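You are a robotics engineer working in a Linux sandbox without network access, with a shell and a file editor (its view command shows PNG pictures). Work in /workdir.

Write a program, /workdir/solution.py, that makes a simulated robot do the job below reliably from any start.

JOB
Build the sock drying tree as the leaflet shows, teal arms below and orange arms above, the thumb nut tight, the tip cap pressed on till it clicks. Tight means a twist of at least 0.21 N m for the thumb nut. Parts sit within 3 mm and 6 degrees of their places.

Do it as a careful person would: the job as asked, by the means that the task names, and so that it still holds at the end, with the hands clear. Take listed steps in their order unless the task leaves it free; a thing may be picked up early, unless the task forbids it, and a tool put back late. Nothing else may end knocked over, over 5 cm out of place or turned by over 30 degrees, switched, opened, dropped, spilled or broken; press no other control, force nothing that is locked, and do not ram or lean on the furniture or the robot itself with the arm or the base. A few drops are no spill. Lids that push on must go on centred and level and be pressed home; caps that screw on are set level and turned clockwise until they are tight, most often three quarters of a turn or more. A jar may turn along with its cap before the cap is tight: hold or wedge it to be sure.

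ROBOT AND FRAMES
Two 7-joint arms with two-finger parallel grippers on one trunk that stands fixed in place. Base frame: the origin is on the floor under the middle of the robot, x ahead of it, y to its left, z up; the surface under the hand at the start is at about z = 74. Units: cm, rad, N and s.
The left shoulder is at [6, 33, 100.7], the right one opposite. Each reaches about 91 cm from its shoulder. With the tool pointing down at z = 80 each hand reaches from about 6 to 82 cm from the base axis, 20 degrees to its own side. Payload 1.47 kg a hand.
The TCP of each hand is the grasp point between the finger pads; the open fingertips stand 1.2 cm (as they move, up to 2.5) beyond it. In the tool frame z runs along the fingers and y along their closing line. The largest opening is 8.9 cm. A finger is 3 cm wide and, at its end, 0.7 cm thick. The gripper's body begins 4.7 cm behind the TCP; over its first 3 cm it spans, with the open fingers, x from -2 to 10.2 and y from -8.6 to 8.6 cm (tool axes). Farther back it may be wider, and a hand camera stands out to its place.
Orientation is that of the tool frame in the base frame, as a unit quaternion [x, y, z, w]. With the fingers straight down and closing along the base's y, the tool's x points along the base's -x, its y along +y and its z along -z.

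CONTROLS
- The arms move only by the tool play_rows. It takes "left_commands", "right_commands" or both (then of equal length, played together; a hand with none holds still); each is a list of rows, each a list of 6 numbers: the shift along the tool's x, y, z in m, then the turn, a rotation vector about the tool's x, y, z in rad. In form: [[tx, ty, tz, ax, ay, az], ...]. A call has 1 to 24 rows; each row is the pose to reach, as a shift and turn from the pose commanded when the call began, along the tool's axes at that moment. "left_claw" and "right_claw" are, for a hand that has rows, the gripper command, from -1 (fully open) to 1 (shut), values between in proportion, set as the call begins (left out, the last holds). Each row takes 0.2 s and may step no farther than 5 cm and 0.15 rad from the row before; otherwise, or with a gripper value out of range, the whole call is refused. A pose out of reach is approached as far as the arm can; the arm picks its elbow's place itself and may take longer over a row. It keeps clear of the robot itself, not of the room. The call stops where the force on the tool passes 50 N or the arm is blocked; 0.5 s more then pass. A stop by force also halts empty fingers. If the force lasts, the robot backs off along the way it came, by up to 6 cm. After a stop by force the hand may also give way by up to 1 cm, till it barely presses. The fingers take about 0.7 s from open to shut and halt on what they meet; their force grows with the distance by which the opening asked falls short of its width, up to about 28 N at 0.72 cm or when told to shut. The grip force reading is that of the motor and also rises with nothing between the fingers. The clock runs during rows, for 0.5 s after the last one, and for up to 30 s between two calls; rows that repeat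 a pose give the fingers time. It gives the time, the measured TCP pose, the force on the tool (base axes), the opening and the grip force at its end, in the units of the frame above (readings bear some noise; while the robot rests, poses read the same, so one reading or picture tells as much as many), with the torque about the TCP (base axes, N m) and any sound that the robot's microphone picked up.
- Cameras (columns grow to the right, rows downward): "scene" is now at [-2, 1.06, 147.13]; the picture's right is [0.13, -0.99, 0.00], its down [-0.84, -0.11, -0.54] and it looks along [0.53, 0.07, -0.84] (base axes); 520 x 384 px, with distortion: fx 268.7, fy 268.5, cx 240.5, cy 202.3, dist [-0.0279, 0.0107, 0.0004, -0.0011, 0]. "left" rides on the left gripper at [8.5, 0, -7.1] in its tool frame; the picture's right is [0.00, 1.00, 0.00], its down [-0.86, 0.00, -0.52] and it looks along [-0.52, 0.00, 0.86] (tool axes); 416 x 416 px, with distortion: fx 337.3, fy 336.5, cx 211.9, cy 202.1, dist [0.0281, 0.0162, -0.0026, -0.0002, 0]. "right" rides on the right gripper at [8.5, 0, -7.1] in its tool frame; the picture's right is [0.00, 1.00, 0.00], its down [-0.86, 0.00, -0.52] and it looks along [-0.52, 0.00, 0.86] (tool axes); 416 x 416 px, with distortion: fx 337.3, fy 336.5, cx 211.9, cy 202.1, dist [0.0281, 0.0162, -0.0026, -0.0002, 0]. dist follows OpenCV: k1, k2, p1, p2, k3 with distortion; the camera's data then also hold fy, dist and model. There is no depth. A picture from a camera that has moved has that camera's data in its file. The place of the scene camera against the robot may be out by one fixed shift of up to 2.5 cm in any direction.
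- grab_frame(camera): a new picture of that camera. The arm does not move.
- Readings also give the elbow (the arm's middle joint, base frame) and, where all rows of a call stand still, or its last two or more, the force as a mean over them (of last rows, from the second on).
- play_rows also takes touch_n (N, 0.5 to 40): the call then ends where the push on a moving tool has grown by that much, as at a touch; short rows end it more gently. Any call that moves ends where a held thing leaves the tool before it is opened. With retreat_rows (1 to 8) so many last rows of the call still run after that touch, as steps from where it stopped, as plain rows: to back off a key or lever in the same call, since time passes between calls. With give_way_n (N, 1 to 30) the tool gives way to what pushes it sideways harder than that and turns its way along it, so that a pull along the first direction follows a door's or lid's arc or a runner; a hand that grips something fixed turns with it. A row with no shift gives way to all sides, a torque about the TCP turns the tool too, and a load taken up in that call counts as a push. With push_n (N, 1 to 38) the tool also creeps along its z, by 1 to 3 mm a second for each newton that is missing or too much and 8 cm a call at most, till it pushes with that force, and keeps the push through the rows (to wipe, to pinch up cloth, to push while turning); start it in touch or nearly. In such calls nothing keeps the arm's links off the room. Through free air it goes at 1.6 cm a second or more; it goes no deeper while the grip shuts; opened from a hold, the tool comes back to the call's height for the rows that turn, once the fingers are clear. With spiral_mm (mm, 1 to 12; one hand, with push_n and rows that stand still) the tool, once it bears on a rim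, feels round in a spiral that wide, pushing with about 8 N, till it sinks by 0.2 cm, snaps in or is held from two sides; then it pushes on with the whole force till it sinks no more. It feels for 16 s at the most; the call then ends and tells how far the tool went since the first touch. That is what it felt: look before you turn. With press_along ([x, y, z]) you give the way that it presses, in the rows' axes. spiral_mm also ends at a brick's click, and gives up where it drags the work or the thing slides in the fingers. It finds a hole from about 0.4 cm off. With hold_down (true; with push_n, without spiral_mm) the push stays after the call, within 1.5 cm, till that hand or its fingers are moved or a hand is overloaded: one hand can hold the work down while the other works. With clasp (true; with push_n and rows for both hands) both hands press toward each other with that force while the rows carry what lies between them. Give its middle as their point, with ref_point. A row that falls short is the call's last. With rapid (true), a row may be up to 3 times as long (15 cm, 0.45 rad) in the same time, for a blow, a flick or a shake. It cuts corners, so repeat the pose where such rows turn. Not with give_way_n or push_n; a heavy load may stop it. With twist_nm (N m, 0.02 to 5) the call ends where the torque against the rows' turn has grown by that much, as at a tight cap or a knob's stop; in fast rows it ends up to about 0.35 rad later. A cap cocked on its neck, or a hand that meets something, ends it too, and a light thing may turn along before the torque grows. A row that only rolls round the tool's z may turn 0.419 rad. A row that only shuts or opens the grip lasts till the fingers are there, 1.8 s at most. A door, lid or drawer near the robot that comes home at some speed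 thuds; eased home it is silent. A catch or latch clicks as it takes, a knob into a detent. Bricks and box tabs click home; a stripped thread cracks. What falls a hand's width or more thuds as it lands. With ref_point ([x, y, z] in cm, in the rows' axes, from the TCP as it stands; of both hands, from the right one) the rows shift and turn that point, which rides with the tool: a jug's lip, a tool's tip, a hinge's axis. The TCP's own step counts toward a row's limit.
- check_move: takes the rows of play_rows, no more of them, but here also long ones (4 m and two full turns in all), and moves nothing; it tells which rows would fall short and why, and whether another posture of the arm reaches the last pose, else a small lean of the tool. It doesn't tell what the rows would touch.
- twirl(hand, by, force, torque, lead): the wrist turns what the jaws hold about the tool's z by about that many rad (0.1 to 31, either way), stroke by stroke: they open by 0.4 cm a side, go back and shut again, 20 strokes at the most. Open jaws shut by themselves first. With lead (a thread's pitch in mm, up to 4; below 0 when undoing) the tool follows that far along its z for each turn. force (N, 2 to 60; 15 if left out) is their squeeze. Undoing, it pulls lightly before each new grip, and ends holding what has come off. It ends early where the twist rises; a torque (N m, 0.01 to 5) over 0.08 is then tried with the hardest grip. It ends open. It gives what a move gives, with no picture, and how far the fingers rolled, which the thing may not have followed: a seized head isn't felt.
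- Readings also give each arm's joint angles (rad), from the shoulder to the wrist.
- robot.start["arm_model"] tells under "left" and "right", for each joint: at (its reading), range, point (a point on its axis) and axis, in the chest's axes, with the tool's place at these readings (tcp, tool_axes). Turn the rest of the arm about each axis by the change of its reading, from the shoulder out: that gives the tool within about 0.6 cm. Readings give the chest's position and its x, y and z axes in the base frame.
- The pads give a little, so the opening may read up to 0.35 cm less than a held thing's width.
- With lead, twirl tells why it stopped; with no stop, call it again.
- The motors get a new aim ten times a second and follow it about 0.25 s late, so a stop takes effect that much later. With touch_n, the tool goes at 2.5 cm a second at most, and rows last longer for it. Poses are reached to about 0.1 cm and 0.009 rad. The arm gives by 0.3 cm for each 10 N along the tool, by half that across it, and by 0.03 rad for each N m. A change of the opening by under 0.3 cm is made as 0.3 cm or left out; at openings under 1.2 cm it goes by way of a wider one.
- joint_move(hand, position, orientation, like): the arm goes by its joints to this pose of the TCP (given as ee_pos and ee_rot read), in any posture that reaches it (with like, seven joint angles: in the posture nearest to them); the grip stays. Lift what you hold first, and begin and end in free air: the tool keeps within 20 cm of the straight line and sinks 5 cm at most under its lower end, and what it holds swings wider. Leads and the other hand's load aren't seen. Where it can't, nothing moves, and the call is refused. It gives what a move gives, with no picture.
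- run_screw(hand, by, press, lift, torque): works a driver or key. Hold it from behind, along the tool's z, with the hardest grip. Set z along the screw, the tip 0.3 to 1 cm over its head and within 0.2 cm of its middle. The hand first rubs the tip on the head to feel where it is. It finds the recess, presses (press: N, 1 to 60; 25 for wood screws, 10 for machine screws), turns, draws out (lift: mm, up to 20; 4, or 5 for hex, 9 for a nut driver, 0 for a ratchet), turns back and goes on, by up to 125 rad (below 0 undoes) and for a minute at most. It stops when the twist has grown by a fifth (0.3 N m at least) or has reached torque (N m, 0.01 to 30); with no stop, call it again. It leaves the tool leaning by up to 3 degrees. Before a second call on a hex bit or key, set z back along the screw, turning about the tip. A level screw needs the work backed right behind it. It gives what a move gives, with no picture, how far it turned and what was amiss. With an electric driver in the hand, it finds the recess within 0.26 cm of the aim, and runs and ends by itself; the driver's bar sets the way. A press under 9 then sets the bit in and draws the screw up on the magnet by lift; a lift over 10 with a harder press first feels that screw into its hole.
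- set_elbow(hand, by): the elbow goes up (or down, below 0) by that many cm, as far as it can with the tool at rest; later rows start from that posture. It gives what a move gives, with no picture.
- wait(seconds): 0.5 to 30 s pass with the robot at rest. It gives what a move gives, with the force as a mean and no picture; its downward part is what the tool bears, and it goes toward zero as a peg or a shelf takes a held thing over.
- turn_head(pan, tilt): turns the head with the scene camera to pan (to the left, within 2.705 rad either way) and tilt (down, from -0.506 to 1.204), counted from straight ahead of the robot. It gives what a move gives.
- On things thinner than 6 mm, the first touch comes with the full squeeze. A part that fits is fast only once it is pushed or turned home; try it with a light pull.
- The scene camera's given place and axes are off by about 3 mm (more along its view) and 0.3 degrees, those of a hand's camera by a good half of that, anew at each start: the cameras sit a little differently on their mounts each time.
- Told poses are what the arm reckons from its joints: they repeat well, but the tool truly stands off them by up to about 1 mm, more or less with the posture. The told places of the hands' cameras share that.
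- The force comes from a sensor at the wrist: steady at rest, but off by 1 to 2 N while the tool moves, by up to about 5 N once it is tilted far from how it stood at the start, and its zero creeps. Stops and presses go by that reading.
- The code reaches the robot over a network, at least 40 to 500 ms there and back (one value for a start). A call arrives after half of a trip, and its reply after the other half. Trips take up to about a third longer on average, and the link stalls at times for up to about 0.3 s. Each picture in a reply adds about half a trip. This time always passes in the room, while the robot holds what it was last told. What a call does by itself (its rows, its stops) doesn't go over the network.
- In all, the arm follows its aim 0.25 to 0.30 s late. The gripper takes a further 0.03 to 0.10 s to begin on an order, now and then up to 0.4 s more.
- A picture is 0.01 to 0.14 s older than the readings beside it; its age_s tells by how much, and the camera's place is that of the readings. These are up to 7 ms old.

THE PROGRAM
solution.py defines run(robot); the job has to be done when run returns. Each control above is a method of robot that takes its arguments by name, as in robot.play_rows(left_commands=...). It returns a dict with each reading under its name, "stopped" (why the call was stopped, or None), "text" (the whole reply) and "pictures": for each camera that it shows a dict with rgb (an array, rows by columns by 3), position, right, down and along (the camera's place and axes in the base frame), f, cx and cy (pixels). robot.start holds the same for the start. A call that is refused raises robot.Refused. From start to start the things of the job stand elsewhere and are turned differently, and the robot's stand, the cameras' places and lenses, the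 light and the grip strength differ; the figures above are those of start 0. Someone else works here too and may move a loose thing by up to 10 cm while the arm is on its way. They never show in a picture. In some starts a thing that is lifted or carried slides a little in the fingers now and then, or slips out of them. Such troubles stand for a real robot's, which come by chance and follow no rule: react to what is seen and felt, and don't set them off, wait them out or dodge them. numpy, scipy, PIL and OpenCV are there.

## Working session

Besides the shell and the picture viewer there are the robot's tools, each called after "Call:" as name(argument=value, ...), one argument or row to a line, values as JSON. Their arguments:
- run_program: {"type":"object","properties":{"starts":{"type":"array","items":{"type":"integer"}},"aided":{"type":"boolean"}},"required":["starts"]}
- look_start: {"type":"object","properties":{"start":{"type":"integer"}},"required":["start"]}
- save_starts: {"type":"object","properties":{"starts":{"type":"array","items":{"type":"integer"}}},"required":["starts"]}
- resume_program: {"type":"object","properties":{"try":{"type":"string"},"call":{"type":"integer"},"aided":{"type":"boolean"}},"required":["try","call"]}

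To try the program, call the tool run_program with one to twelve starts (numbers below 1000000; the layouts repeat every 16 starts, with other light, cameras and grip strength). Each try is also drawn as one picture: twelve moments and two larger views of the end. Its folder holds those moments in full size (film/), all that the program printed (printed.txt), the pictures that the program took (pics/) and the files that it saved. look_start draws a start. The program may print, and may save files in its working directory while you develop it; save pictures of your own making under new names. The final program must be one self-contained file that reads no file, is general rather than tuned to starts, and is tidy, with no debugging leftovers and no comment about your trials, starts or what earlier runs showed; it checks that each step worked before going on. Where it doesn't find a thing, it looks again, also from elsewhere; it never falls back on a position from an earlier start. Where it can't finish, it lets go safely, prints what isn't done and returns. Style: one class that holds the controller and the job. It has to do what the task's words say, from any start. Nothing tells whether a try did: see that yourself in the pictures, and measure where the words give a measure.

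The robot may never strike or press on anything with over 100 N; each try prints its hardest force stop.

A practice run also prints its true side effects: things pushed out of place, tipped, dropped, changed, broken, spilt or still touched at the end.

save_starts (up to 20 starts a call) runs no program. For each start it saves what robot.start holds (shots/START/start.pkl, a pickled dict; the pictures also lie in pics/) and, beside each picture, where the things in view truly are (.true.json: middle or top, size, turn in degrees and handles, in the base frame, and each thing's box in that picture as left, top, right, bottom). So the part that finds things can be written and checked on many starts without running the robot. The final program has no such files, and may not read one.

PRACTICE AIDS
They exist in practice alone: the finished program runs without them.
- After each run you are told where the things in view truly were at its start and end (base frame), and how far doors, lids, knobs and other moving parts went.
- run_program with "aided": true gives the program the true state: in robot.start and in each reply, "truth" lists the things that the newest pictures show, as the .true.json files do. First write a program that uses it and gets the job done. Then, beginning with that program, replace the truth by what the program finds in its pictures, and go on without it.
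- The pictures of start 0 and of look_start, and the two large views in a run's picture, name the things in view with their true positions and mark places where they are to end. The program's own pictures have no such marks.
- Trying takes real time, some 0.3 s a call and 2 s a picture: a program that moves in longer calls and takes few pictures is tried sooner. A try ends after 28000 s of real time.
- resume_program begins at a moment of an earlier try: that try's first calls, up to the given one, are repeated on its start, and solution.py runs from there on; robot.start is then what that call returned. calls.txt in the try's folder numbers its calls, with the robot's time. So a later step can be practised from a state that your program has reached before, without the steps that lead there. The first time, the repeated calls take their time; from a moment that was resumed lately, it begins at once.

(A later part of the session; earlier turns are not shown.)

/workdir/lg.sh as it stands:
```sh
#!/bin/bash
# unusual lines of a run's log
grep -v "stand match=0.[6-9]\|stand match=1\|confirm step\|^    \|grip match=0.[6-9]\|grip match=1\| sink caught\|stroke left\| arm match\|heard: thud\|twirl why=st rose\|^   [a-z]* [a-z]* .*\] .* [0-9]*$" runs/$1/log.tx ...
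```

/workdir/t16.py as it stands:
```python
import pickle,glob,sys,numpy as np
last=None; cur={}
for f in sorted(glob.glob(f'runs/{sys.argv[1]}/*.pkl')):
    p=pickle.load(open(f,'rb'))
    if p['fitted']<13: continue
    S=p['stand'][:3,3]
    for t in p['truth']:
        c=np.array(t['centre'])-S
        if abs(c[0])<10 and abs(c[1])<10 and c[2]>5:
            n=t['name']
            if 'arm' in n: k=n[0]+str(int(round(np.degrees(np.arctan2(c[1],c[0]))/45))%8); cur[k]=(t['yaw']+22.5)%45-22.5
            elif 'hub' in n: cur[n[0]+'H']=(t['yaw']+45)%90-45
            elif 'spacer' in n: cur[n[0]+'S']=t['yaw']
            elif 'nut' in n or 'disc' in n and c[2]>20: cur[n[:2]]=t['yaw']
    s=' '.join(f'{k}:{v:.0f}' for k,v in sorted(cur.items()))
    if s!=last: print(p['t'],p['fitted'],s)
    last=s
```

Call:
run_program(
  starts=[34,36,37,41,42,43,45,46,47,38,40,44],
  aided=true,
)

```text
start 34: the program ran to its end; ended at 1324 s after 832 calls; force stops 0; side effects: none; picture: runs/029_start34/film.png
truly, at the start (base frame, cm): long spacer middle [56.6, 21.6, 78.9], turned 131.0 degrees; teal hub middle [55.2, 46.3, 76.0], turned 123.0 degrees; teal clip arm middle [37.3, 33.3, 77.5], turned 90.0 degrees; teal clip arm middle [41.8, 33.3, 77.5], turned 90.0 degrees; teal clip arm middle [46.3, 33.3, 77.5], turned 90.0 degrees; teal clip arm middle [42.5, 45.6, 76.9], turned -139.0 degrees; lock disc middle [59.3, 32.7, 76.3], turned -90.0 degrees; short spacer middle [60.7, -4.8, 77.7], turned -117.0 degrees; orange hub middle [51.3, -27.2, 76.0], turned 87.0 degrees; orange clip arm middle [37.3, -15.3, 77.5], turned -90.0 degrees; orange clip arm middle [49.3, -14.0, 77.4], turned -94.0 degrees; orange clip arm middle [61.5, -34.0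, 75.7], turned -6.0 degrees; orange clip arm middle [35.2, -24.3, 76.8], turned 161.0 degrees; lock disc middle [59.3, -16.3, 76.3], turned -90.0 degrees; thumb nut middle [37.9, 4.8, 75.9], turned -145.0 degrees; yellow tip cap middle [48.6, -6.7, 76.2], turned -168.0 degrees
truly, at the end (base frame, cm): long spacer middle [49.8, 8.4, 81.9], turned -151.0 degrees; teal hub middle [49.8, 8.5, 86.5], turned 178.0 degrees; teal clip arm middle [50.0, 16.6, 86.4], turned 88.0 degrees; teal clip arm middle [49.5, 0.4, 86.4], turned -92.0 degrees; teal clip arm middle [57.9, 8.1, 86.4], turned -3.0 degrees; teal clip arm middle [41.7, 8.6, 86.4], turned 179.0 degrees; lock disc middle [49.9, 8.5, 96.6], turned -102.0 degrees; short spacer middle [49.8, 8.5, 91.3], turned 25.0 degrees; orange hub middle [49.8, 8.4, 94.6], turned -3.0 degrees; orange clip arm middle [44.8, 4.2, 94.5], turned -140.0 degrees; orange clip arm middle [54.2, 3.6, 94.5], turned -48.0 degrees; orange clip arm middle [54.7, 12.8, 94.5], turned 42.0 degrees; orange clip arm middle [45.5, 13.4, 94.5], turned 131.0 degrees; lock disc middle [49.7, 8.4, 88.5], turned 69.0 degrees; thumb nut middle [49.8, 8.5, 97.6], turned 86.0 degrees; yellow tip cap middle [49.8, 8.5, 99.7], turned -168.0 degrees
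The tree is built.
 real 2711 cpu 89 twist 0.31

start 36: the program ran to its end; ended at 1205 s after 737 calls; force stops 0; side effects: none; picture: runs/029_start36/film.png
truly, at the start (base frame, cm): long spacer middle [66.2, -7.1, 77.7], turned -31.0 degrees; teal hub middle [47.1, 37.5, 75.9], turned -82.0 degrees; teal clip arm middle [37.3, 23.3, 77.5], turned 90.0 degrees; teal clip arm middle [41.8, 23.3, 77.5], turned 90.0 degrees; teal clip arm middle [46.3, 23.3, 77.5], turned 90.0 degrees; teal clip arm middle [50.8, 23.3, 77.5], turned 90.0 degrees; lock disc middle [59.3, 22.7, 76.3], turned -90.0 degrees; short spacer middle [66.9, 0.4, 76.5], turned -127.0 degrees; orange hub middle [55.8, -36.2, 76.0], turned -149.0 degrees; orange clip arm middle [37.3, -25.3, 77.5], turned -90.0 degrees; orange clip arm middle [41.8, -25.3, 77.5], turned -90.0 degrees; orange clip arm middle [46.3, -25.3, 77.5], turned -90.0 degrees; orange clip arm middle [50.8, -25.3, 77.5], turned -90.0 degrees; lock disc middle [59.3, -26.3, 76.3], turned -90.0 degrees; thumb nut middle [35.2, -3.5, 75.9], turned -6.0 degrees; yellow tip cap middle [35.0, 5.0, 76.2], turned 171.0 degrees
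truly, at the end (base frame, cm): long spacer middle [49.8, -1.9, 81.9], turned 105.0 degrees; teal hub middle [49.8, -1.8, 86.5], turned -90.0 degrees; teal clip arm middle [49.8, 6.3, 86.4], turned 90.0 degrees; teal clip arm middle [49.7, -9.8, 86.4], turned -90.0 degrees; teal clip arm middle [41.7, -1.8, 86.4], turned -180.0 degrees; teal clip arm middle [57.8, -1.9, 86.4], turned -1.0 degrees; lock disc middle [49.8, -1.7, 96.6], turned -87.0 degrees; short spacer middle [49.8, -1.8, 91.3], turned 92.0 degrees; orange hub middle [49.8, -1.8, 94.6], turned -1.0 degrees; orange clip arm middle [54.3, -6.6, 94.5], turned -46.0 degrees; orange clip arm middle [45.4, 3.0, 94.5], turned 132.0 degrees; orange clip arm middle [44.9, -6.2, 94.5], turned -139.0 degrees; orange clip arm middle [54.5, 2.7, 94.5], turned 44.0 degrees; lock disc middle [49.8, -1.7, 88.5], turned 51.0 degrees; thumb nut middle [49.8, -1.8, 97.5], turned -81.0 degrees; yellow tip cap middle [49.8, -1.8, 99.7], turned -113.0 degrees
The tree is built.
 real 2399 cpu 97 twist 0.37

start 37: the program ran to its end; ended at 1449 s after 1059 calls; force stops 0; side effects: none; picture: runs/029_start37/film.png
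truly, at the start (base frame, cm): long spacer middle [62.4, 14.0, 78.9], turned -177.0 degrees; teal hub middle [60.6, 36.2, 76.0], turned 23.0 degrees; teal clip arm middle [37.3, 23.3, 77.5], turned 90.0 degrees; teal clip arm middle [47.8, 39.0, 76.6], turned 72.0 degrees; teal clip arm middle [46.3, 23.3, 77.5], turned 90.0 degrees; teal clip arm middle [50.8, 23.3, 77.5], turned 90.0 degrees; lock disc middle [59.3, 22.7, 76.3], turned -90.0 degrees; short spacer middle [68.7, 4.9, 75.4], turned 96.0 degrees; orange hub middle [60.5, -43.5, 75.4], turned 175.0 degrees; orange clip arm middle [37.3, -25.3, 77.5], turned -90.0 degrees; orange clip arm middle [46.7, -36.2, 76.9], turned -87.0 degrees; orange clip arm middle [46.7, -21.2, 77.2], turned -74.0 degrees; orange clip arm middle [52.0, -31.2, 77.4], turned -75.0 degrees; lock disc middle [59.3, -26.3, 76.3], turned -90.0 degrees; thumb nut middle [35.5, 7.3, 75.9], turned 17.0 degrees; yellow tip cap middle [37.3, -6.6, 76.2], turned 69.0 degrees
truly, at the end (base frame, cm): long spacer middle [49.8, -1.8, 81.9], turned -124.0 degrees; teal hub middle [49.8, -1.8, 86.5], turned 90.0 degrees; teal clip arm middle [49.8, 6.3, 86.4], turned 90.0 degrees; teal clip arm middle [41.7, -1.7, 86.4], turned 180.0 degrees; teal clip arm middle [49.8, -9.8, 86.4], turned -90.0 degrees; teal clip arm middle [57.8, -1.8, 86.5], turned 0.0 degrees; lock disc middle [49.9, -1.8, 96.6], turned -85.0 degrees; short spacer middle [49.8, -1.9, 91.3], turned -65.0 degrees; orange hub middle [49.8, -1.8, 94.6], turned -180.0 degrees; orange clip arm middle [45.4, -6.7, 94.5], turned -131.0 degrees; orange clip arm middle [54.5, -6.4, 94.5], turned -44.0 degrees; orange clip arm middle [45.3, 3.0, 94.5], turned 132.0 degrees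; orange clip arm middle [54.7, 2.6, 94.5], turned 41.0 degrees; lock disc middle [49.8, -1.7, 88.5], turned -1.0 degrees; thumb nut middle [49.8, -1.8, 97.6], turned -84.0 degrees; yellow tip cap middle [49.8, -1.8, 99.7], turned 127.0 degrees
The tree is built.
 real 2858 cpu 132 twist 0.37

start 41: the program ran to its end; ended at 1236 s after 794 calls; force stops 0; side effects: none; picture: runs/029_start41/film.png
truly, at the start (base frame, cm): long spacer middle [67.3, -9.2, 77.7], turned 179.0 degrees; teal hub middle [59.5, 40.4, 76.0], turned -5.0 degrees; teal clip arm middle [37.8, 28.3, 77.5], turned 111.0 degrees; teal clip arm middle [47.6, 41.1, 76.9], turned 148.0 degrees; teal clip arm middle [65.4, 43.8, 75.7], turned 90.0 degrees; teal clip arm middle [50.8, 28.3, 77.5], turned 90.0 degrees; lock disc middle [59.3, 27.7, 76.3], turned -90.0 degrees; short spacer middle [62.9, 11.9, 77.7], turned -99.0 degrees; orange hub middle [61.4, -28.5, 76.0], turned 8.0 degrees; orange clip arm middle [37.3, -20.3, 77.5], turned -90.0 degrees; orange clip arm middle [41.8, -20.3, 77.5], turned -90.0 degrees; orange clip arm middle [48.6, -28.0, 76.9], turned 170.0 degrees; orange clip arm middle [60.9, -39.7, 75.7], turned 5.0 degrees; lock disc middle [59.3, -21.3, 76.3], turned -90.0 degrees; thumb nut middle [35.6, -1.1, 75.9], turned 120.0 degrees; yellow tip cap middle [40.7, -11.1, 76.2], turned -76.0 degrees
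truly, at the end (base frame, cm): long spacer middle [49.8, 3.2, 81.9], turned -77.0 degrees; teal hub middle [49.8, 3.3, 86.5], turned 0.0 degrees; teal clip arm middle [49.7, -4.8, 86.4], turned -90.0 degrees; teal clip arm middle [49.8, 11.3, 86.5], turned 90.0 degrees; teal clip arm middle [41.7, 3.3, 86.4], turned -180.0 degrees; teal clip arm middle [57.9, 3.2, 86.4], turned -1.0 degrees; lock disc middle [49.9, 3.3, 96.5], turned -101.0 degrees; short spacer middle [49.8, 3.1, 91.3], turned -78.0 degrees; orange hub middle [49.8, 3.2, 94.6], turned 179.0 degrees; orange clip arm middle [45.4, 8.0, 94.5], turned 132.0 degrees; orange clip arm middle [44.9, -1.2, 94.5], turned -139.0 degrees; orange clip arm middle [54.4, -1.5, 94.5], turned -46.0 degrees; orange clip arm middle [54.6, 7.7, 94.5], turned 44.0 degrees; lock disc middle [49.8, 3.1, 88.5], turned 58.0 degrees; thumb nut middle [49.8, 3.2, 97.5], turned 45.0 degrees; yellow tip cap middle [49.8, 3.2, 99.7], turned -135.0 degrees
The tree is built.
 real 2270 cpu 99 twist 0.38

start 42: the program ran to its end; ended at 2352 s after 1391 calls; force stops 0; side effects: none; picture: runs/029_start42/film.png
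truly, at the start (base frame, cm): long spacer middle [55.4, 20.9, 77.7], turned 79.0 degrees; teal hub middle [38.8, 41.3, 76.0], turned 80.0 degrees; teal clip arm middle [27.3, 28.3, 77.5], turned 90.0 degrees; teal clip arm middle [31.8, 28.3, 77.5], turned 90.0 degrees; teal clip arm middle [52.2, 39.3, 76.9], turned 99.0 degrees; teal clip arm middle [40.8, 28.3, 77.5], turned 90.0 degrees; lock disc middle [49.3, 27.7, 76.3], turned -90.0 degrees; short spacer middle [57.0, -2.0, 75.4], turned 88.0 degrees; orange hub middle [45.0, -37.5, 75.6], turned 171.0 degrees; orange clip arm middle [36.5, -19.8, 77.5], turned -96.0 degrees; orange clip arm middle [56.5, -28.8, 75.7], turned -106.0 degrees; orange clip arm middle [36.0, -35.3, 76.8], turned -130.0 degrees; orange clip arm middle [27.3, -21.2, 77.5], turned 93.0 degrees; lock disc middle [49.3, -21.3, 76.3], turned -90.0 degrees; thumb nut middle [23.0, 0.0, 75.4], turned 146.0 degrees; yellow tip cap middle [28.4, 10.5, 76.2], turned -122.0 degrees
truly, at the end (base frame, cm): long spacer middle [40.2, 3.1, 81.9], turned 143.0 degrees; teal hub middle [40.2, 3.1, 86.5], turned -5.0 degrees; teal clip arm middle [32.2, 3.7, 86.4], turned 176.0 degrees; teal clip arm middle [40.9, 11.1, 86.4], turned 85.0 degrees; teal clip arm middle [39.5, -5.0, 86.4], turned -95.0 degrees; teal clip arm middle [48.2, 2.3, 86.4], turned -6.0 degrees; lock disc middle [40.1, 3.1, 96.5], turned -103.0 degrees; short spacer middle [40.2, 3.1, 91.3], turned -78.0 degrees; orange hub middle [40.2, 3.1, 94.6], turned 84.0 degrees; orange clip arm middle [45.4, 7.1, 94.5], turned 37.0 degrees; orange clip arm middle [35.0, -1.0, 94.5], turned -142.0 degrees; orange clip arm middle [37.4, 6.5, 81.1], turned -52.0 degrees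; orange clip arm middle [44.2, -2.2, 94.5], turned -53.0 degrees; lock disc middle [40.2, 3.1, 88.5], turned 12.0 degrees; thumb nut middle [40.2, 3.1, 97.5], turned 2.0 degrees; yellow tip cap middle [40.2, 3.1, 99.7], turned 107.0 degrees
The tree is built.
 real 5102 cpu 204 twist 0.32

start 43: the program ran to its end; ended at 1450 s after 931 calls; force stops 0; side effects: none; picture: runs/029_start43/film.png
truly, at the start (base frame, cm): long spacer middle [62.2, 20.0, 78.9], turned -2.0 degrees; teal hub middle [64.7, 44.2, 75.7], turned 24.0 degrees; teal clip arm middle [37.3, 33.3, 77.5], turned 90.0 degrees; teal clip arm middle [59.0, 51.2, 75.7], turned -10.0 degrees; teal clip arm middle [43.0, 46.1, 76.9], turned -161.0 degrees; teal clip arm middle [50.8, 33.3, 77.5], turned 90.0 degrees; lock disc middle [59.3, 32.7, 76.3], turned -90.0 degrees; short spacer middle [67.1, -5.3, 75.4], turned -90.0 degrees; orange hub middle [64.2, -26.4, 75.9], turned 12.0 degrees; orange clip arm middle [57.1, -33.2, 75.7], turned 164.0 degrees; orange clip arm middle [41.8, -15.3, 77.5], turned -90.0 degrees; orange clip arm middle [46.3, -15.3, 77.5], turned -90.0 degrees; orange clip arm middle [45.5, -23.4, 76.9], turned 14.0 degrees; lock disc middle [59.3, -16.3, 76.3], turned -90.0 degrees; thumb nut middle [37.5, -5.8, 75.9], turned 2.0 degrees; yellow tip cap middle [35.3, 9.6, 76.2], turned 80.0 degrees
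truly, at the end (base frame, cm): long spacer middle [49.8, 8.2, 81.9], turned 82.0 degrees; teal hub middle [49.8, 8.3, 86.5], turned 0.0 degrees; teal clip arm middle [49.7, 0.2, 86.4], turned -90.0 degrees; teal clip arm middle [49.7, 16.4, 86.4], turned 90.0 degrees; teal clip arm middle [41.7, 8.3, 86.5], turned -180.0 degrees; teal clip arm middle [57.8, 8.2, 86.4], turned -1.0 degrees; lock disc middle [49.8, 8.4, 96.6], turned -101.0 degrees; short spacer middle [49.8, 8.2, 91.3], turned 163.0 degrees; orange hub middle [49.8, 8.2, 94.6], turned 0.0 degrees; orange clip arm middle [54.4, 3.5, 94.5], turned -46.0 degrees; orange clip arm middle [45.3, 13.0, 94.5], turned 132.0 degrees; orange clip arm middle [44.9, 3.9, 94.5], turned -140.0 degrees; orange clip arm middle [54.5, 12.8, 94.5], turned 44.0 degrees; lock disc middle [49.8, 8.3, 88.5], turned 73.0 degrees; thumb nut middle [49.8, 8.3, 97.5], turned -38.0 degrees; yellow tip cap middle [49.8, 8.3, 99.7], turned 164.0 degrees
The tree is built.
 real 2762 cpu 122 twist 0.33

start 45: the program ran to its end; ended at 1224 s after 633 calls; force stops 0; side effects: none; picture: runs/029_start45/film.png
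truly, at the start (base frame, cm): long spacer middle [57.6, 4.6, 75.4], turned 91.0 degrees; teal hub middle [51.2, 33.1, 75.7], turned 129.0 degrees; teal clip arm middle [27.3, 18.3, 77.5], turned 90.0 degrees; teal clip arm middle [31.8, 18.3, 77.5], turned 90.0 degrees; teal clip arm middle [38.0, 27.9, 77.3], turned 89.0 degrees; teal clip arm middle [40.8, 18.3, 77.5], turned 90.0 degrees; lock disc middle [49.3, 17.7, 76.3], turned -90.0 degrees; short spacer middle [57.8, -4.0, 75.4], turned -94.0 degrees; orange hub middle [56.8, -42.3, 75.4], turned 100.0 degrees; orange clip arm middle [45.4, -48.7, 75.7], turned -133.0 degrees; orange clip arm middle [27.0, -30.3, 77.5], turned -67.0 degrees; orange clip arm middle [31.5, -38.2, 76.9], turned -176.0 degrees; orange clip arm middle [40.3, -35.1, 77.5], turned 102.0 degrees; lock disc middle [49.3, -31.3, 76.3], turned -90.0 degrees; thumb nut middle [39.6, -19.2, 75.9], turned 65.0 degrees; yellow tip cap middle [44.7, -22.6, 76.2], turned -178.0 degrees
truly, at the end (base frame, cm): long spacer middle [39.8, -6.8, 81.9], turned -88.0 degrees; teal hub middle [39.8, -6.7, 86.6], turned -180.0 degrees; teal clip arm middle [39.8, 1.3, 86.2], turned 90.0 degrees; teal clip arm middle [47.8, -6.8, 85.8], turned 0.0 degrees; teal clip arm middle [35.0, -4.7, 78.3], turned 19.0 degrees; teal clip arm middle [39.8, -14.8, 86.3], turned -90.0 degrees; lock disc middle [49.3, 17.7, 76.3], turned -90.0 degrees; short spacer middle [49.8, 26.2, 77.7], turned -90.0 degrees; orange hub middle [56.8, -42.3, 75.4], turned 100.0 degrees; orange clip arm middle [45.4, -48.7, 75.7], turned -133.0 degrees; orange clip arm middle [27.0, -30.3, 77.5], turned -67.0 degrees; orange clip arm middle [31.5, -38.2, 76.9], turned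 -176.0 degrees; orange clip arm middle [40.3, -35.1, 77.5], turned 99.0 degrees; lock disc middle [49.3, -31.3, 76.3], turned -90.0 degrees; thumb nut middle [31.8, -21.8, 75.9], turned 64.0 degrees; yellow tip cap middle [47.8, -39.7, 76.2], turned 137.0 degrees
Not done: teal arm, lock disc, short spacer, orange hub, orange arm, orange arm, orange arm, orange arm, lock disc, thumb nut, tip cap, tightening the thumb nut
~~~^^^^^^
  File "solution.py", line 1767, in add
    p=SockTree.add(s,name); show(s,p); print(f'== {len(s.fitted())} t={s.reply["t"]} calls={s.robot.k}')
  File "solution.py", line 1699, in add
    raise RuntimeError(f"the {name} could not be fitted")
RuntimeError: the teal arm could not be fitted
 real 1640 cpu 217 twist 0.00

start 46: the program ran to its end; ended at 1528 s after 898 calls; force stops 0; side effects: none; picture: runs/029_start46/film.png
truly, at the start (base frame, cm): long spacer middle [60.7, 11.2, 77.7], turned 154.0 degrees; teal hub middle [46.8, 49.4, 75.5], turned 173.0 degrees; teal clip arm middle [32.3, 33.3, 77.5], turned 90.0 degrees; teal clip arm middle [36.8, 33.3, 77.5], turned 90.0 degrees; teal clip arm middle [44.4, 37.1, 77.3], turned 133.0 degrees; teal clip arm middle [59.5, 49.7, 75.7], turned 97.0 degrees; lock disc middle [54.3, 32.7, 76.3], turned -90.0 degrees; short spacer middle [61.2, 3.5, 76.5], turned -137.0 degrees; orange hub middle [58.3, -30.1, 76.0], turned 70.0 degrees; orange clip arm middle [46.2, -31.6, 75.7], turned -13.0 degrees; orange clip arm middle [36.8, -15.3, 77.5], turned -90.0 degrees; orange clip arm middle [61.9, -13.5, 75.7], turned -94.0 degrees; orange clip arm middle [45.1, -16.6, 77.5], turned 80.0 degrees; lock disc middle [54.3, -16.3, 76.3], turned -90.0 degrees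; thumb nut middle [35.6, 22.7, 75.9], turned 8.0 degrees; yellow tip cap middle [39.0, -3.5, 76.2], turned 37.0 degrees
truly, at the end (base frame, cm): long spacer middle [44.9, 8.2, 81.9], turned -140.0 degrees; teal hub middle [44.8, 8.2, 86.5], turned 0.0 degrees; teal clip arm middle [44.8, 16.3, 86.4], turned 90.0 degrees; teal clip arm middle [52.9, 8.2, 86.4], turned 0.0 degrees; teal clip arm middle [44.8, 0.2, 86.4], turned -90.0 degrees; teal clip arm middle [36.7, 8.2, 86.5], turned -180.0 degrees; lock disc middle [44.9, 8.3, 96.6], turned -101.0 degrees; short spacer middle [44.9, 8.3, 91.3], turned 105.0 degrees; orange hub middle [44.8, 8.2, 94.6], turned 179.0 degrees; orange clip arm middle [49.6, 12.8, 94.5], turned 44.0 degrees; orange clip arm middle [49.4, 3.5, 94.5], turned -46.0 degrees; orange clip arm middle [40.4, 13.0, 94.5], turned 132.0 degrees; orange clip arm middle [40.0, 3.8, 94.5], turned -138.0 degrees; lock disc middle [44.7, 8.3, 88.5], turned 75.0 degrees; thumb nut middle [44.8, 8.2, 97.6], turned -62.0 degrees; yellow tip cap middle [44.8, 8.2, 99.7], turned 97.0 degrees
The tree is built.
 real 2945 cpu 114 twist 0.29

start 47: the program ran to its end; ended at 1350 s after 923 calls; force stops 0; side effects: none; picture: runs/029_start47/film.png
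truly, at the start (base frame, cm): long spacer middle [59.3, 26.9, 77.7], turned 41.0 degrees; teal hub middle [53.2, 31.3, 76.0], turned 0.0 degrees; teal clip arm middle [27.3, 23.3, 77.5], turned 90.0 degrees; teal clip arm middle [31.1, 32.3, 76.9], turned 5.0 degrees; teal clip arm middle [36.3, 23.3, 77.5], turned 90.0 degrees; teal clip arm middle [40.8, 23.3, 77.5], turned 90.0 degrees; lock disc middle [49.3, 22.7, 76.3], turned -90.0 degrees; short spacer middle [51.1, 1.0, 77.7], turned -177.0 degrees; orange hub middle [57.5, -33.5, 74.8], turned -97.0 degrees; orange clip arm middle [27.3, -25.4, 77.5], turned -90.0 degrees; orange clip arm middle [40.2, -34.6, 76.9], turned -167.0 degrees; orange clip arm middle [47.1, -42.6, 75.7], turned -11.0 degrees; orange clip arm middle [40.8, -25.4, 77.5], turned -90.0 degrees; lock disc middle [49.3, -26.3, 76.3], turned -90.0 degrees; thumb nut middle [37.5, -16.6, 75.9], turned 23.0 degrees; yellow tip cap middle [24.9, 3.8, 76.2], turned -94.0 degrees
truly, at the end (base frame, cm): long spacer middle [39.9, -1.9, 81.9], turned 133.0 degrees; teal hub middle [39.8, -1.8, 86.5], turned 90.0 degrees; teal clip arm middle [39.9, 6.3, 86.4], turned 90.0 degrees; teal clip arm middle [39.7, -9.9, 86.4], turned -90.0 degrees; teal clip arm middle [31.7, -1.6, 86.4], turned 178.0 degrees; lock disc middle [39.9, -1.8, 88.5], turned 12.0 degrees; short spacer middle [39.9, -1.9, 91.3], turned 176.0 degrees; orange hub middle [39.8, -1.8, 94.6], turned -4.0 degrees; orange clip arm middle [44.0, -6.9, 94.5], turned -51.0 degrees; orange clip arm middle [34.7, -5.9, 94.5], turned -143.0 degrees; orange clip arm middle [35.4, 3.1, 94.5], turned 132.0 degrees; orange clip arm middle [44.6, 2.7, 94.5], turned 45.0 degrees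; lock disc middle [39.9, -1.7, 96.6], turned -27.0 degrees; thumb nut middle [39.8, -1.8, 97.6], turned 2.0 degrees; yellow tip cap middle [39.8, -1.8, 99.7], turned -109.0 degrees
The tree is built.
 real 3158 cpu 162 twist 0.27

start 38: the program ran to its end; ended at 62 s after 85 calls; force stops 0; side effects: none; picture: runs/029_start38/film.png
truly, at the start (base frame, cm): long spacer middle [53.4, 20.9, 78.9], turned 151.0 degrees; teal hub middle [49.6, 40.0, 76.0], turned -93.0 degrees; teal clip arm middle [26.7, 34.0, 77.6], turned -80.0 degrees; teal clip arm middle [37.6, 37.8, 76.9], turned -179.0 degrees; teal clip arm middle [36.3, 28.3, 77.5], turned 90.0 degrees; teal clip arm middle [40.8, 28.3, 77.5], turned 90.0 degrees; lock disc middle [49.3, 27.7, 76.3], turned -90.0 degrees; short spacer middle [58.2, 0.3, 75.4], turned 96.0 degrees; orange hub middle [54.9, -35.6, 75.7], turned -124.0 degrees; orange clip arm middle [27.3, -20.3, 77.5], turned -90.0 degrees; orange clip arm middle [31.8, -20.3, 77.5], turned -90.0 degrees; orange clip arm middle [27.6, -31.1, 76.9], turned -150.0 degrees; orange clip arm middle [44.6, -18.5, 76.9], turned -89.0 degrees; lock disc middle [49.3, -21.3, 76.3], turned -90.0 degrees; thumb nut middle [26.8, 8.4, 75.9], turned 153.0 degrees; yellow tip cap middle [21.5, 22.2, 75.0], turned -107.0 degrees
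truly, at the end (base frame, cm): long spacer middle [53.4, 20.9, 78.9], turned 151.0 degrees; teal hub middle [49.6, 40.0, 76.0], turned -93.0 degrees; teal clip arm middle [26.7, 34.0, 77.6], turned -80.0 degrees; teal clip arm middle [37.6, 37.8, 76.9], turned -179.0 degrees; teal clip arm middle [36.3, 28.3, 77.5], turned 90.0 degrees; teal clip arm middle [40.8, 28.3, 77.5], turned 90.0 degrees; lock disc middle [49.3, 27.7, 76.3], turned -90.0 degrees; short spacer middle [58.2, 0.3, 75.4], turned 96.0 degrees; orange hub middle [54.9, -35.6, 75.7], turned -124.0 degrees; orange clip arm middle [27.3, -20.3, 77.5], turned -90.0 degrees; orange clip arm middle [31.8, -20.3, 77.5], turned -90.0 degrees; orange clip arm middle [27.6, -31.1, 76.9], turned -150.0 degrees; orange clip arm middle [44.6, -18.5, 76.9], turned -89.0 degrees; lock disc middle [49.3, -21.3, 76.3], turned -90.0 degrees; thumb nut middle [26.8, 8.4, 75.9], turned 153.0 degrees; yellow tip cap middle [21.5, 22.2, 75.0], turned -107.0 degrees
Not done: long spacer, teal hub, teal arm, teal arm, teal arm, teal arm, lock disc, short spacer, orange hub, orange arm, orange arm, orange arm, orange arm, lock disc, thumb nut, tip cap, tightening the thumb nut
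  ~~~~~~~~~~~^^
  File "solution.py", line 1068, in survey
    views += self.calibrate(hand)
             ~~~~~~~~~~~~~~^^^^^^
  File "solution.py", line 1037, in calibrate
    raise RuntimeError(f"the {hand} hand could not look at the stand")
RuntimeError: the left hand could not look at the stand
 real 147 cpu 5 twist 0.00

start 40: the program ran to its end; ended at 1185 s after 766 calls; force stops 0; side effects: none; picture: runs/029_start40/film.png
truly, at the start (base frame, cm): long spacer middle [56.0, 19.1, 77.7], turned 140.0 degrees; teal hub middle [49.3, 36.7, 76.0], turned -90.0 degrees; teal clip arm middle [55.8, 30.2, 75.7], turned -102.0 degrees; teal clip arm middle [31.8, 28.3, 77.5], turned 90.0 degrees; teal clip arm middle [37.5, 47.1, 74.5], turned -169.0 degrees; teal clip arm middle [53.6, 45.0, 75.7], turned -162.0 degrees; lock disc middle [49.3, 27.7, 76.3], turned -90.0 degrees; short spacer middle [57.1, -6.4, 75.4], turned 97.0 degrees; orange hub middle [56.2, -33.4, 75.5], turned 119.0 degrees; orange clip arm middle [27.1, -21.5, 77.5], turned 89.0 degrees; orange clip arm middle [31.8, -20.4, 77.5], turned -90.0 degrees; orange clip arm middle [38.7, -33.3, 76.9], turned 157.0 degrees; orange clip arm middle [35.2, -21.8, 77.5], turned 77.0 degrees; lock disc middle [49.3, -21.3, 76.3], turned -90.0 degrees; thumb nut middle [30.3, 18.6, 75.9], turned -17.0 degrees; yellow tip cap middle [24.2, -11.8, 76.2], turned -123.0 degrees
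truly, at the end (base frame, cm): long spacer middle [39.8, 3.2, 81.9], turned -155.0 degrees; teal hub middle [39.8, 3.2, 86.5], turned 0.0 degrees; teal clip arm middle [47.9, 3.2, 86.4], turned 0.0 degrees; teal clip arm middle [39.9, 11.3, 86.4], turned 90.0 degrees; teal clip arm middle [39.8, -4.9, 86.4], turned -90.0 degrees; teal clip arm middle [31.7, 3.2, 86.4], turned 180.0 degrees; lock disc middle [39.8, 3.3, 88.5], turned 1.0 degrees; short spacer middle [39.8, 3.2, 91.3], turned -5.0 degrees; orange hub middle [39.8, 3.2, 94.6], turned -179.0 degrees; orange clip arm middle [35.1, 7.8, 94.5], turned 135.0 degrees; orange clip arm middle [35.2, -1.5, 94.5], turned -134.0 degrees; orange clip arm middle [44.4, 7.9, 94.5], turned 45.0 degrees; orange clip arm middle [44.5, -1.4, 94.5], turned -45.0 degrees; lock disc middle [39.9, 3.2, 96.6], turned -114.0 degrees; thumb nut middle [39.8, 3.2, 97.6], turned -104.0 degrees; yellow tip cap middle [39.8, 3.2, 99.7], turned -152.0 degrees
The tree is built.
 real 2454 cpu 109 twist 0.31

start 44: the program ran to its end; ended at 1572 s after 1105 calls; force stops 0; side effects: none; picture: runs/029_start44/film.png
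truly, at the start (base frame, cm): long spacer middle [60.7, 22.3, 77.7], turned -52.0 degrees; teal hub middle [60.6, 47.3, 75.5], turned 26.0 degrees; teal clip arm middle [31.3, 38.3, 77.5], turned -87.0 degrees; teal clip arm middle [36.8, 33.3, 77.5], turned 90.0 degrees; teal clip arm middle [41.3, 33.3, 77.5], turned 90.0 degrees; teal clip arm middle [46.0, 43.4, 76.9], turned -164.0 degrees; lock disc middle [54.3, 32.7, 76.3], turned -90.0 degrees; short spacer middle [57.5, -5.9, 77.7], turned 103.0 degrees; orange hub middle [44.9, -28.2, 76.0], turned -130.0 degrees; orange clip arm middle [36.6, -28.4, 76.9], turned 107.0 degrees; orange clip arm middle [31.7, -22.7, 77.3], turned -90.0 degrees; orange clip arm middle [48.0, -18.4, 75.7], turned -90.0 degrees; orange clip arm middle [62.0, -25.5, 75.7], turned -41.0 degrees; lock disc middle [54.3, -16.3, 76.3], turned -90.0 degrees; thumb nut middle [47.5, -7.0, 75.9], turned -60.0 degrees; yellow tip cap middle [39.6, -5.3, 76.2], turned 161.0 degrees
truly, at the end (base frame, cm): long spacer middle [44.8, 8.1, 81.9], turned 40.0 degrees; teal hub middle [44.8, 8.2, 86.5], turned 0.0 degrees; teal clip arm middle [36.7, 8.2, 86.4], turned 180.0 degrees; teal clip arm middle [44.8, 0.2, 86.4], turned -90.0 degrees; teal clip arm middle [52.9, 8.2, 86.5], turned 0.0 degrees; teal clip arm middle [44.8, 16.3, 86.4], turned 90.0 degrees; lock disc middle [44.8, 8.2, 88.5], turned 13.0 degrees; short spacer middle [44.7, 8.2, 91.3], turned 150.0 degrees; orange hub middle [44.8, 8.2, 94.6], turned 0.0 degrees; orange clip arm middle [49.4, 3.6, 94.5], turned -45.0 degrees; orange clip arm middle [40.1, 3.6, 94.5], turned -135.0 degrees; orange clip arm middle [40.1, 12.8, 94.5], turned 135.0 degrees;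 orange clip arm middle [49.4, 12.9, 94.5], turned 45.0 degrees; lock disc middle [44.9, 8.2, 96.6], turned -25.0 degrees; thumb nut middle [44.8, 8.2, 97.6], turned -68.0 degrees; yellow tip cap middle [44.8, 8.2, 99.7], turned 171.0 degrees
The tree is built.
 real 2986 cpu 148 twist 0.43
```

```bash
cd /workdir; for r in 34 36 37 43 47 40; do echo "--- $r"; python3 t16.py 029_start$r | cut -c1-120; grep -h "stroke left=0.[01]\|twirl\|twists" runs/029_start$r/log.txt | sed 's/force=.*why=/ /' | cut -c1-90; done
```

```text
--- 34
988.6 13 lS:-149 o1:0 o3:0 o5:0 o7:0 oH:0 sS:28 t0:0 t2:0 t4:0 t6:0 tH:0
1016.6 13 lS:-149 o1:4 o3:4 o5:4 o7:4 oH:4 sS:29 t0:0 t2:0 t4:0 t6:0 tH:0
1039.1 13 lS:-149 o1:1 o3:1 o5:1 o7:1 oH:1 sS:29 t0:0 t2:0 t4:0 t6:0 tH:0
1072.9 13 lS:-149 lo:-90 o1:1 o3:1 o5:1 o7:1 oH:1 sS:29 t0:0 t2:0 t4:0 t6:0 tH:0
1084.3 13 lS:-149 lo:-91 o1:1 o3:1 o5:1 o7:1 oH:1 sS:29 t0:0 t2:0 t4:0 t6:0 tH:0
1126.3 14 lS:-149 lo:-91 o1:1 o3:1 o5:1 o7:1 oH:1 sS:29 t0:0 t2:0 t4:0 t6:0 tH:0 th:140
1246.8 14 lS:-151 lo:-103 o1:-3 o3:-4 o5:-5 o7:-3 oH:-3 sS:25 t0:-3 t2:-2 t4:-1 t6:-2 tH:-2 th:86
1304.2 15 lS:-151 lo:-102 o1:-3 o3:-4 o5:-5 o7:-3 oH:-3 sS:25 t0:-3 t2:-2 t4:-1 t6:-2 tH:-2 th:86
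 2375/85 stroke left=0.15 twist=0.03  None
 2437/85 stroke left=0.06 twist=-0.06  ght hand): the torque grew by the amount asked; the
 2499/85 twirl why=None
 2515/85 twists twists=[0 0.31] zero=0.01
--- 36
900.4 13 lS:105 o1:0 o3:0 o5:0 o7:0 oH:0 sS:94 t0:0 t2:0 t4:0 t6:0 tH:0
921.9 13 lS:105 o1:1 o3:1 o5:1 o7:1 oH:1 sS:94 t0:0 t2:0 t4:0 t6:0 tH:0
960.0 13 lS:105 lo:-75 o1:1 o3:1 o5:1 o7:1 oH:1 sS:94 t0:0 t2:0 t4:0 t6:0 tH:0
1003.5 14 lS:105 lo:-75 o1:1 o3:1 o5:1 o7:1 oH:1 sS:94 t0:0 t2:0 t4:0 t6:0 tH:0 th:-22
1126.6 14 lS:104 lo:-87 o1:-2 o3:-4 o5:-4 o7:-2 oH:-1 sS:92 t0:-1 t2:0 t4:0 t6:0 tH:0 th:-81
1188.0 15 lS:105 lo:-87 o1:-1 o3:-3 o5:-4 o7:-1 oH:-1 sS:92 t0:-1 t2:0 t4:0 t6:0 tH:0 th:-81
 2021/92 stroke left=0.19 twist=0.03  None
 2097/92 stroke left=0.09 twist=-0.01  None
 2146/92 stroke left=0.02 twist=-0.09  ft hand): the torque grew by the amount asked; the 
 2232/92 twirl why=st rose to the torque asked for
 2248/92 twists twists=[0 0.37] zero=0.02
--- 37
1080.9 13 lS:-123 o1:-2 o3:-2 o5:-2 o7:-2 oH:-2 sS:-65 t0:0 t2:0 t4:0 t6:0 tH:0
1102.5 13 lS:-123 o1:2 o3:2 o5:2 o7:2 oH:2 sS:-64 t0:0 t2:0 t4:0 t6:0 tH:0
1141.5 13 lS:-123 lo:-75 o1:2 o3:2 o5:2 o7:2 oH:2 sS:-64 t0:0 t2:0 t4:0 t6:0 tH:0
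1192.3 14 lS:-123 lo:-75 o1:2 o3:2 o5:2 o7:2 oH:2 sS:-64 t0:0 t2:0 t4:0 t6:0 tH:0 th:-43
1313.2 14 lS:-123 lo:-85 o1:-4 o3:-3 o5:4 o7:1 oH:0 sS:-65 t0:0 t2:0 t4:0 t6:0 tH:0 th:-84
1431.7 15 lS:-124 lo:-85 o1:-4 o3:-3 o5:4 o7:1 oH:0 sS:-65 t0:0 t2:0 t4:0 t6:0 tH:0 th:-84
 2417/110 stroke left=0.19 twist=0.06  None
 2475/110 stroke left=0.09 twist=0.01  None
 2523/110 stroke left=0.02 twist=-0.08  ft hand): the torque grew by the amount asked; the
 2602/110 twirl why=st rose to the torque asked for
 2615/110 twists twists=[0 0.37] zero=0.02
--- 43
1025.4 13 lS:82 o1:0 o3:0 o5:0 o7:0 oH:0 sS:165 t0:0 t2:0 t4:0 t6:0 tH:0
1065.3 13 lS:82 o1:2 o3:2 o5:2 o7:2 oH:2 sS:165 t0:0 t2:0 t4:0 t6:0 tH:0
1093.8 13 lS:82 o1:1 o3:1 o5:1 o7:1 oH:1 sS:165 t0:0 t2:0 t4:0 t6:0 tH:0
1125.9 13 lS:82 lo:-90 o1:1 o3:1 o5:1 o7:1 oH:1 sS:165 t0:0 t2:0 t4:0 t6:0 tH:0
1240.8 14 lS:82 lo:-90 o1:1 o3:1 o5:1 o7:1 oH:1 sS:165 t0:0 t2:0 t4:0 t6:0 tH:0 th:33
1366.1 14 lS:82 lo:-101 o1:-1 o3:-3 o5:-5 o7:-1 oH:0 sS:163 t0:-1 t2:0 t4:0 t6:0 tH:0 th:-38
 2425/116 stroke left=0.10 twist=0.03  None
 2484/116 stroke left=0.02 twist=-0.09  ight hand): the torque grew by the amount asked; t
 2578/116 twirl why=None
 2595/116 twists twists=[0 0.33] zero=0.00
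--- 47
998.6 13 lS:133 o1:0 o3:0 o5:0 o7:0 oH:0 sS:179 t0:0 t2:0 t4:0 t6:0 tH:0
1019.6 13 lS:133 o1:1 o3:1 o5:1 o7:1 oH:1 sS:179 t0:0 t2:0 t4:0 t6:0 tH:0
1048.7 13 lS:133 lo:-15 o1:1 o3:1 o5:1 o7:1 oH:1 sS:179 t0:0 t2:0 t4:0 t6:0 tH:0
1086.0 14 lS:133 lo:-15 o1:1 o3:1 o5:1 o7:1 oH:1 sS:179 t0:0 t2:0 t4:0 t6:0 tH:0 th:68
1234.8 14 lS:133 lo:-28 o1:0 o3:-3 o5:-8 o7:-6 oH:-4 sS:176 t0:2 t2:-1 t4:-2 t6:-1 tH:0 th:2
1333.8 15 lS:133 lo:-27 o1:0 o3:-3 o5:-8 o7:-6 oH:-4 sS:176 t0:1 t2:0 t4:-2 t6:0 tH:0 th:2
 2402/152 stroke left=0.18 twist=-0.04  None
 2473/153 stroke left=0.08 twist=0.01  None
 2492/153 stroke left=0.01 twist=-0.03  ght hand): the torque grew by the amount asked; th
 2553/153 twirl why=None
 2645/153 twists twists=[0 0.02 0.02 0.02 0.02 0.02 0.02 0.05 0.02 0.03] zero=-0.02
 2708/153 twirl why=None
 2797/153 twists twists=[0 0.07 0.1 0.11 0.13 0.15 0.2 0.2 0.23 0.27] zero=-0.02
--- 40
864.2 13 lS:-155 o1:0 o3:0 o5:0 o7:0 oH:0 sS:-4 t0:0 t2:0 t4:0 t6:0 tH:0
892.1 13 lS:-155 o1:2 o3:2 o5:2 o7:2 oH:2 sS:-4 t0:0 t2:0 t4:0 t6:0 tH:0
928.1 13 lS:-155 lo:-105 o1:2 o3:2 o5:2 o7:2 oH:2 sS:-4 t0:0 t2:0 t4:0 t6:0 tH:0
985.7 14 lS:-155 lo:-105 o1:2 o3:2 o5:2 o7:2 oH:2 sS:-4 t0:0 t2:0 t4:0 t6:0 tH:0 th:-32
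1104.0 14 lS:-155 lo:-114 o1:0 o3:0 o5:1 o7:0 oH:1 sS:-5 t0:0 t2:0 t4:0 t6:0 tH:0 th:-104
 2015/100 stroke left=0.18 twist=0.00  None
 2073/100 stroke left=0.08 twist=0.05  None
 2126/100 stroke left=0.01 twist=0.03  ght hand): the torque grew by the amount asked; the
 2223/100 twirl why=st rose to the torque asked for
 2242/100 twists twists=[0 0.31] zero=0.02
```

```bash
cd /workdir && cat runs/029_start38/log.txt | cut -c1-150 | head -30; echo; ./lg.sh 029_start45 | head -50
```

```text
 4/0 out of reach at=[40 42 112]
 5/0 out of reach at=[40 42 112]
 7/0 out of reach at=[40 42 112]
 9/1 out of reach at=[40 42 112]
 11/1 out of reach at=[40 42 112]
 12/1 out of reach at=[40 42 112]
 20/1 out of reach at=[39.8 3.99 112.13]
 21/1 out of reach at=[39.8 3.99 112.13]
 23/1 out of reach at=[39.8 3.99 112.13]
 24/1 out of reach at=[39.8 3.99 112.13]
 26/1 out of reach at=[39.8 3.99 112.13]
 28/1 out of reach at=[39.8 3.99 112.13]
 29/1 out of reach at=[36.7 0.38 108.89]
 31/1 out of reach at=[36.7 0.38 108.89]
 33/1 out of reach at=[36.7 0.38 108.89]
 34/1 out of reach at=[36.7 0.38 108.89]
 35/1 out of reach at=[36.7 0.38 108.89]
 37/2 out of reach at=[36.7 0.38 108.89]
 38/2 out of reach at=[41.01 5.19 105.55]
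 40/2 out of reach at=[41.01 5.19 105.55]
 41/2 out of reach at=[41.01 5.19 105.55]
 43/2 out of reach at=[41.01 5.19 105.55]
 45/2 out of reach at=[41.01 5.19 105.55]
 46/2 out of reach at=[41.01 5.19 105.55]
 48/2 out of reach at=[39.18 6.17 107.97]
 49/2 out of reach at=[39.18 6.17 107.97]
 50/2 out of reach at=[39.18 6.17 107.97]
 52/2 out of reach at=[39.18 6.17 107.97]
 54/2 out of reach at=[39.18 6.17 107.97]
 55/2 out of reach at=[39.18 6.17 107.97]

 223/33 pick name=long spacer hand=left at=[57.38 4.67 75.46] grasp=[-1.81 0 0.49] tilt=75 cost=3.74
== 1 t=178.8 calls=103
 350/35 pick name=teal hub hand=left at=[51.25 33.19 75.76] grasp=[0 0 1.52] tilt=0 cost=1.12
 415/36 spiral got=[-0.14 0.03 -7.95] 
== 2 t=233.7 calls=129
 445/42 pick name=short spacer hand=left at=[57.74 -3.94 75.43] grasp=[-1.81 0 0.49] tilt=75 cost=6.31
 496/43 put down name=short spacer at=[49.75 26.31 77.55]
 524/55 pick name=thumb nut hand=left at=[39.6 -19.15 75.98] grasp=[0 0 2.07] tilt=0 cost=3.66
 571/55 put down name=thumb nut at=[31.78 -21.74 75.81]
 595/63 pick name=tip cap hand=right at=[44.73 -22.54 76.36] grasp=[0 0 1.7] tilt=0 cost=1.87
 636/64 put down name=tip cap at=[47.78 -39.69 76.35]
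 649/65 pick name=teal arm hand=left at=[40.84 18.35 78.96] grasp=[5 0 1.29] tilt=0 cost=1.86
 671/65 out of reach at=[39.94 -13.72 92.71]
 673/66 out of reach at=[39.94 -13.72 92.71]
 675/66 out of reach at=[39.94 -13.72 92.71]
 677/66 out of reach at=[39.94 -13.72 92.71]
 680/66 out of reach at=[39.94 -13.72 92.71]
 682/66 out of reach at=[39.94 -13.72 92.71]
 685/66 out of reach at=[39.94 -13.72 92.71]
 687/66 out of reach at=[39.94 -13.72 92.71]
 689/66 out of reach at=[39.94 -13.72 92.71]
 691/66 out of reach at=[39.94 -13.72 92.71]
 693/67 out of reach at=[39.94 -13.72 92.71]
 697/67 out of reach at=[39.94 -13.72 92.71]
 699/67 out of reach at=[39.94 -13.72 92.71]
 701/67 out of reach at=[39.94 -13.72 92.71]
 703/67 out of reach at=[39.94 -13.72 92.71]
 705/67 out of reach at=[39.94 -13.72 92.71]
 707/67 out of reach at=[39.94 -13.72 92.71]
 709/67 out of reach at=[39.94 -13.72 92.71]
 711/68 out of reach at=[39.94 -13.72 92.71]
 713/68 out of reach at=[39.94 -13.72 92.71]
 715/68 out of reach at=[39.94 -13.72 92.71]
 717/68 out of reach at=[39.94 -13.72 92.71]
 720/68 out of reach at=[39.94 -13.72 92.71]
== 3 t=466.1 calls=266
 770/72 pick name=teal arm hand=right at=[31.9 18.26 78.99] grasp=[5 0 1.29] tilt=0 cost=3.20
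== 4 t=515.2 calls=294
 836/76 pick name=teal arm hand=right at=[27.39 18.54 78.9] grasp=[5 0 1.29] tilt=0 cost=3.22
== 5 t=568.2 calls=326
 893/78 pick name=teal arm hand=left at=[38.02 28.28 78.75] grasp=[4.44 -0 1.17] tilt=30 cost=2.28
 1008/87 no plan name=teal arm at=[35.02 -5.07 79.73] axis=[-0 0.01 1]
 1011/90 pick name=teal arm hand=right at=[35.02 -5.07 79.73] grasp=[3 0 1.89] tilt=0 cost=2.39
 1035/95 no plan name=teal arm at=[35.12 -5.13 79.62] axis=[0.02 0.02 1]
 1038/98 pick name=teal arm hand=right at=[35.12 -5.13 79.62] grasp=[2 0 1.89] tilt=0 cost=2.60
 1062/104 no plan name=teal arm at=[35.06 -5.08 79.72] axis=[0 0.01 1]
 1067/108 pick name=teal arm hand=right at=[35.06 -5.08 79.72] grasp=[1 0 1.89] tilt=0 cost=2.85
 1076/108 out of reach at=[30.35 -6.68 86.22]
 1091/110 moved name=teal arm by=[-2.52 -2.37 -1.86]
 1104/110 review name=orange hub filled=0.08 seen=4.34
```

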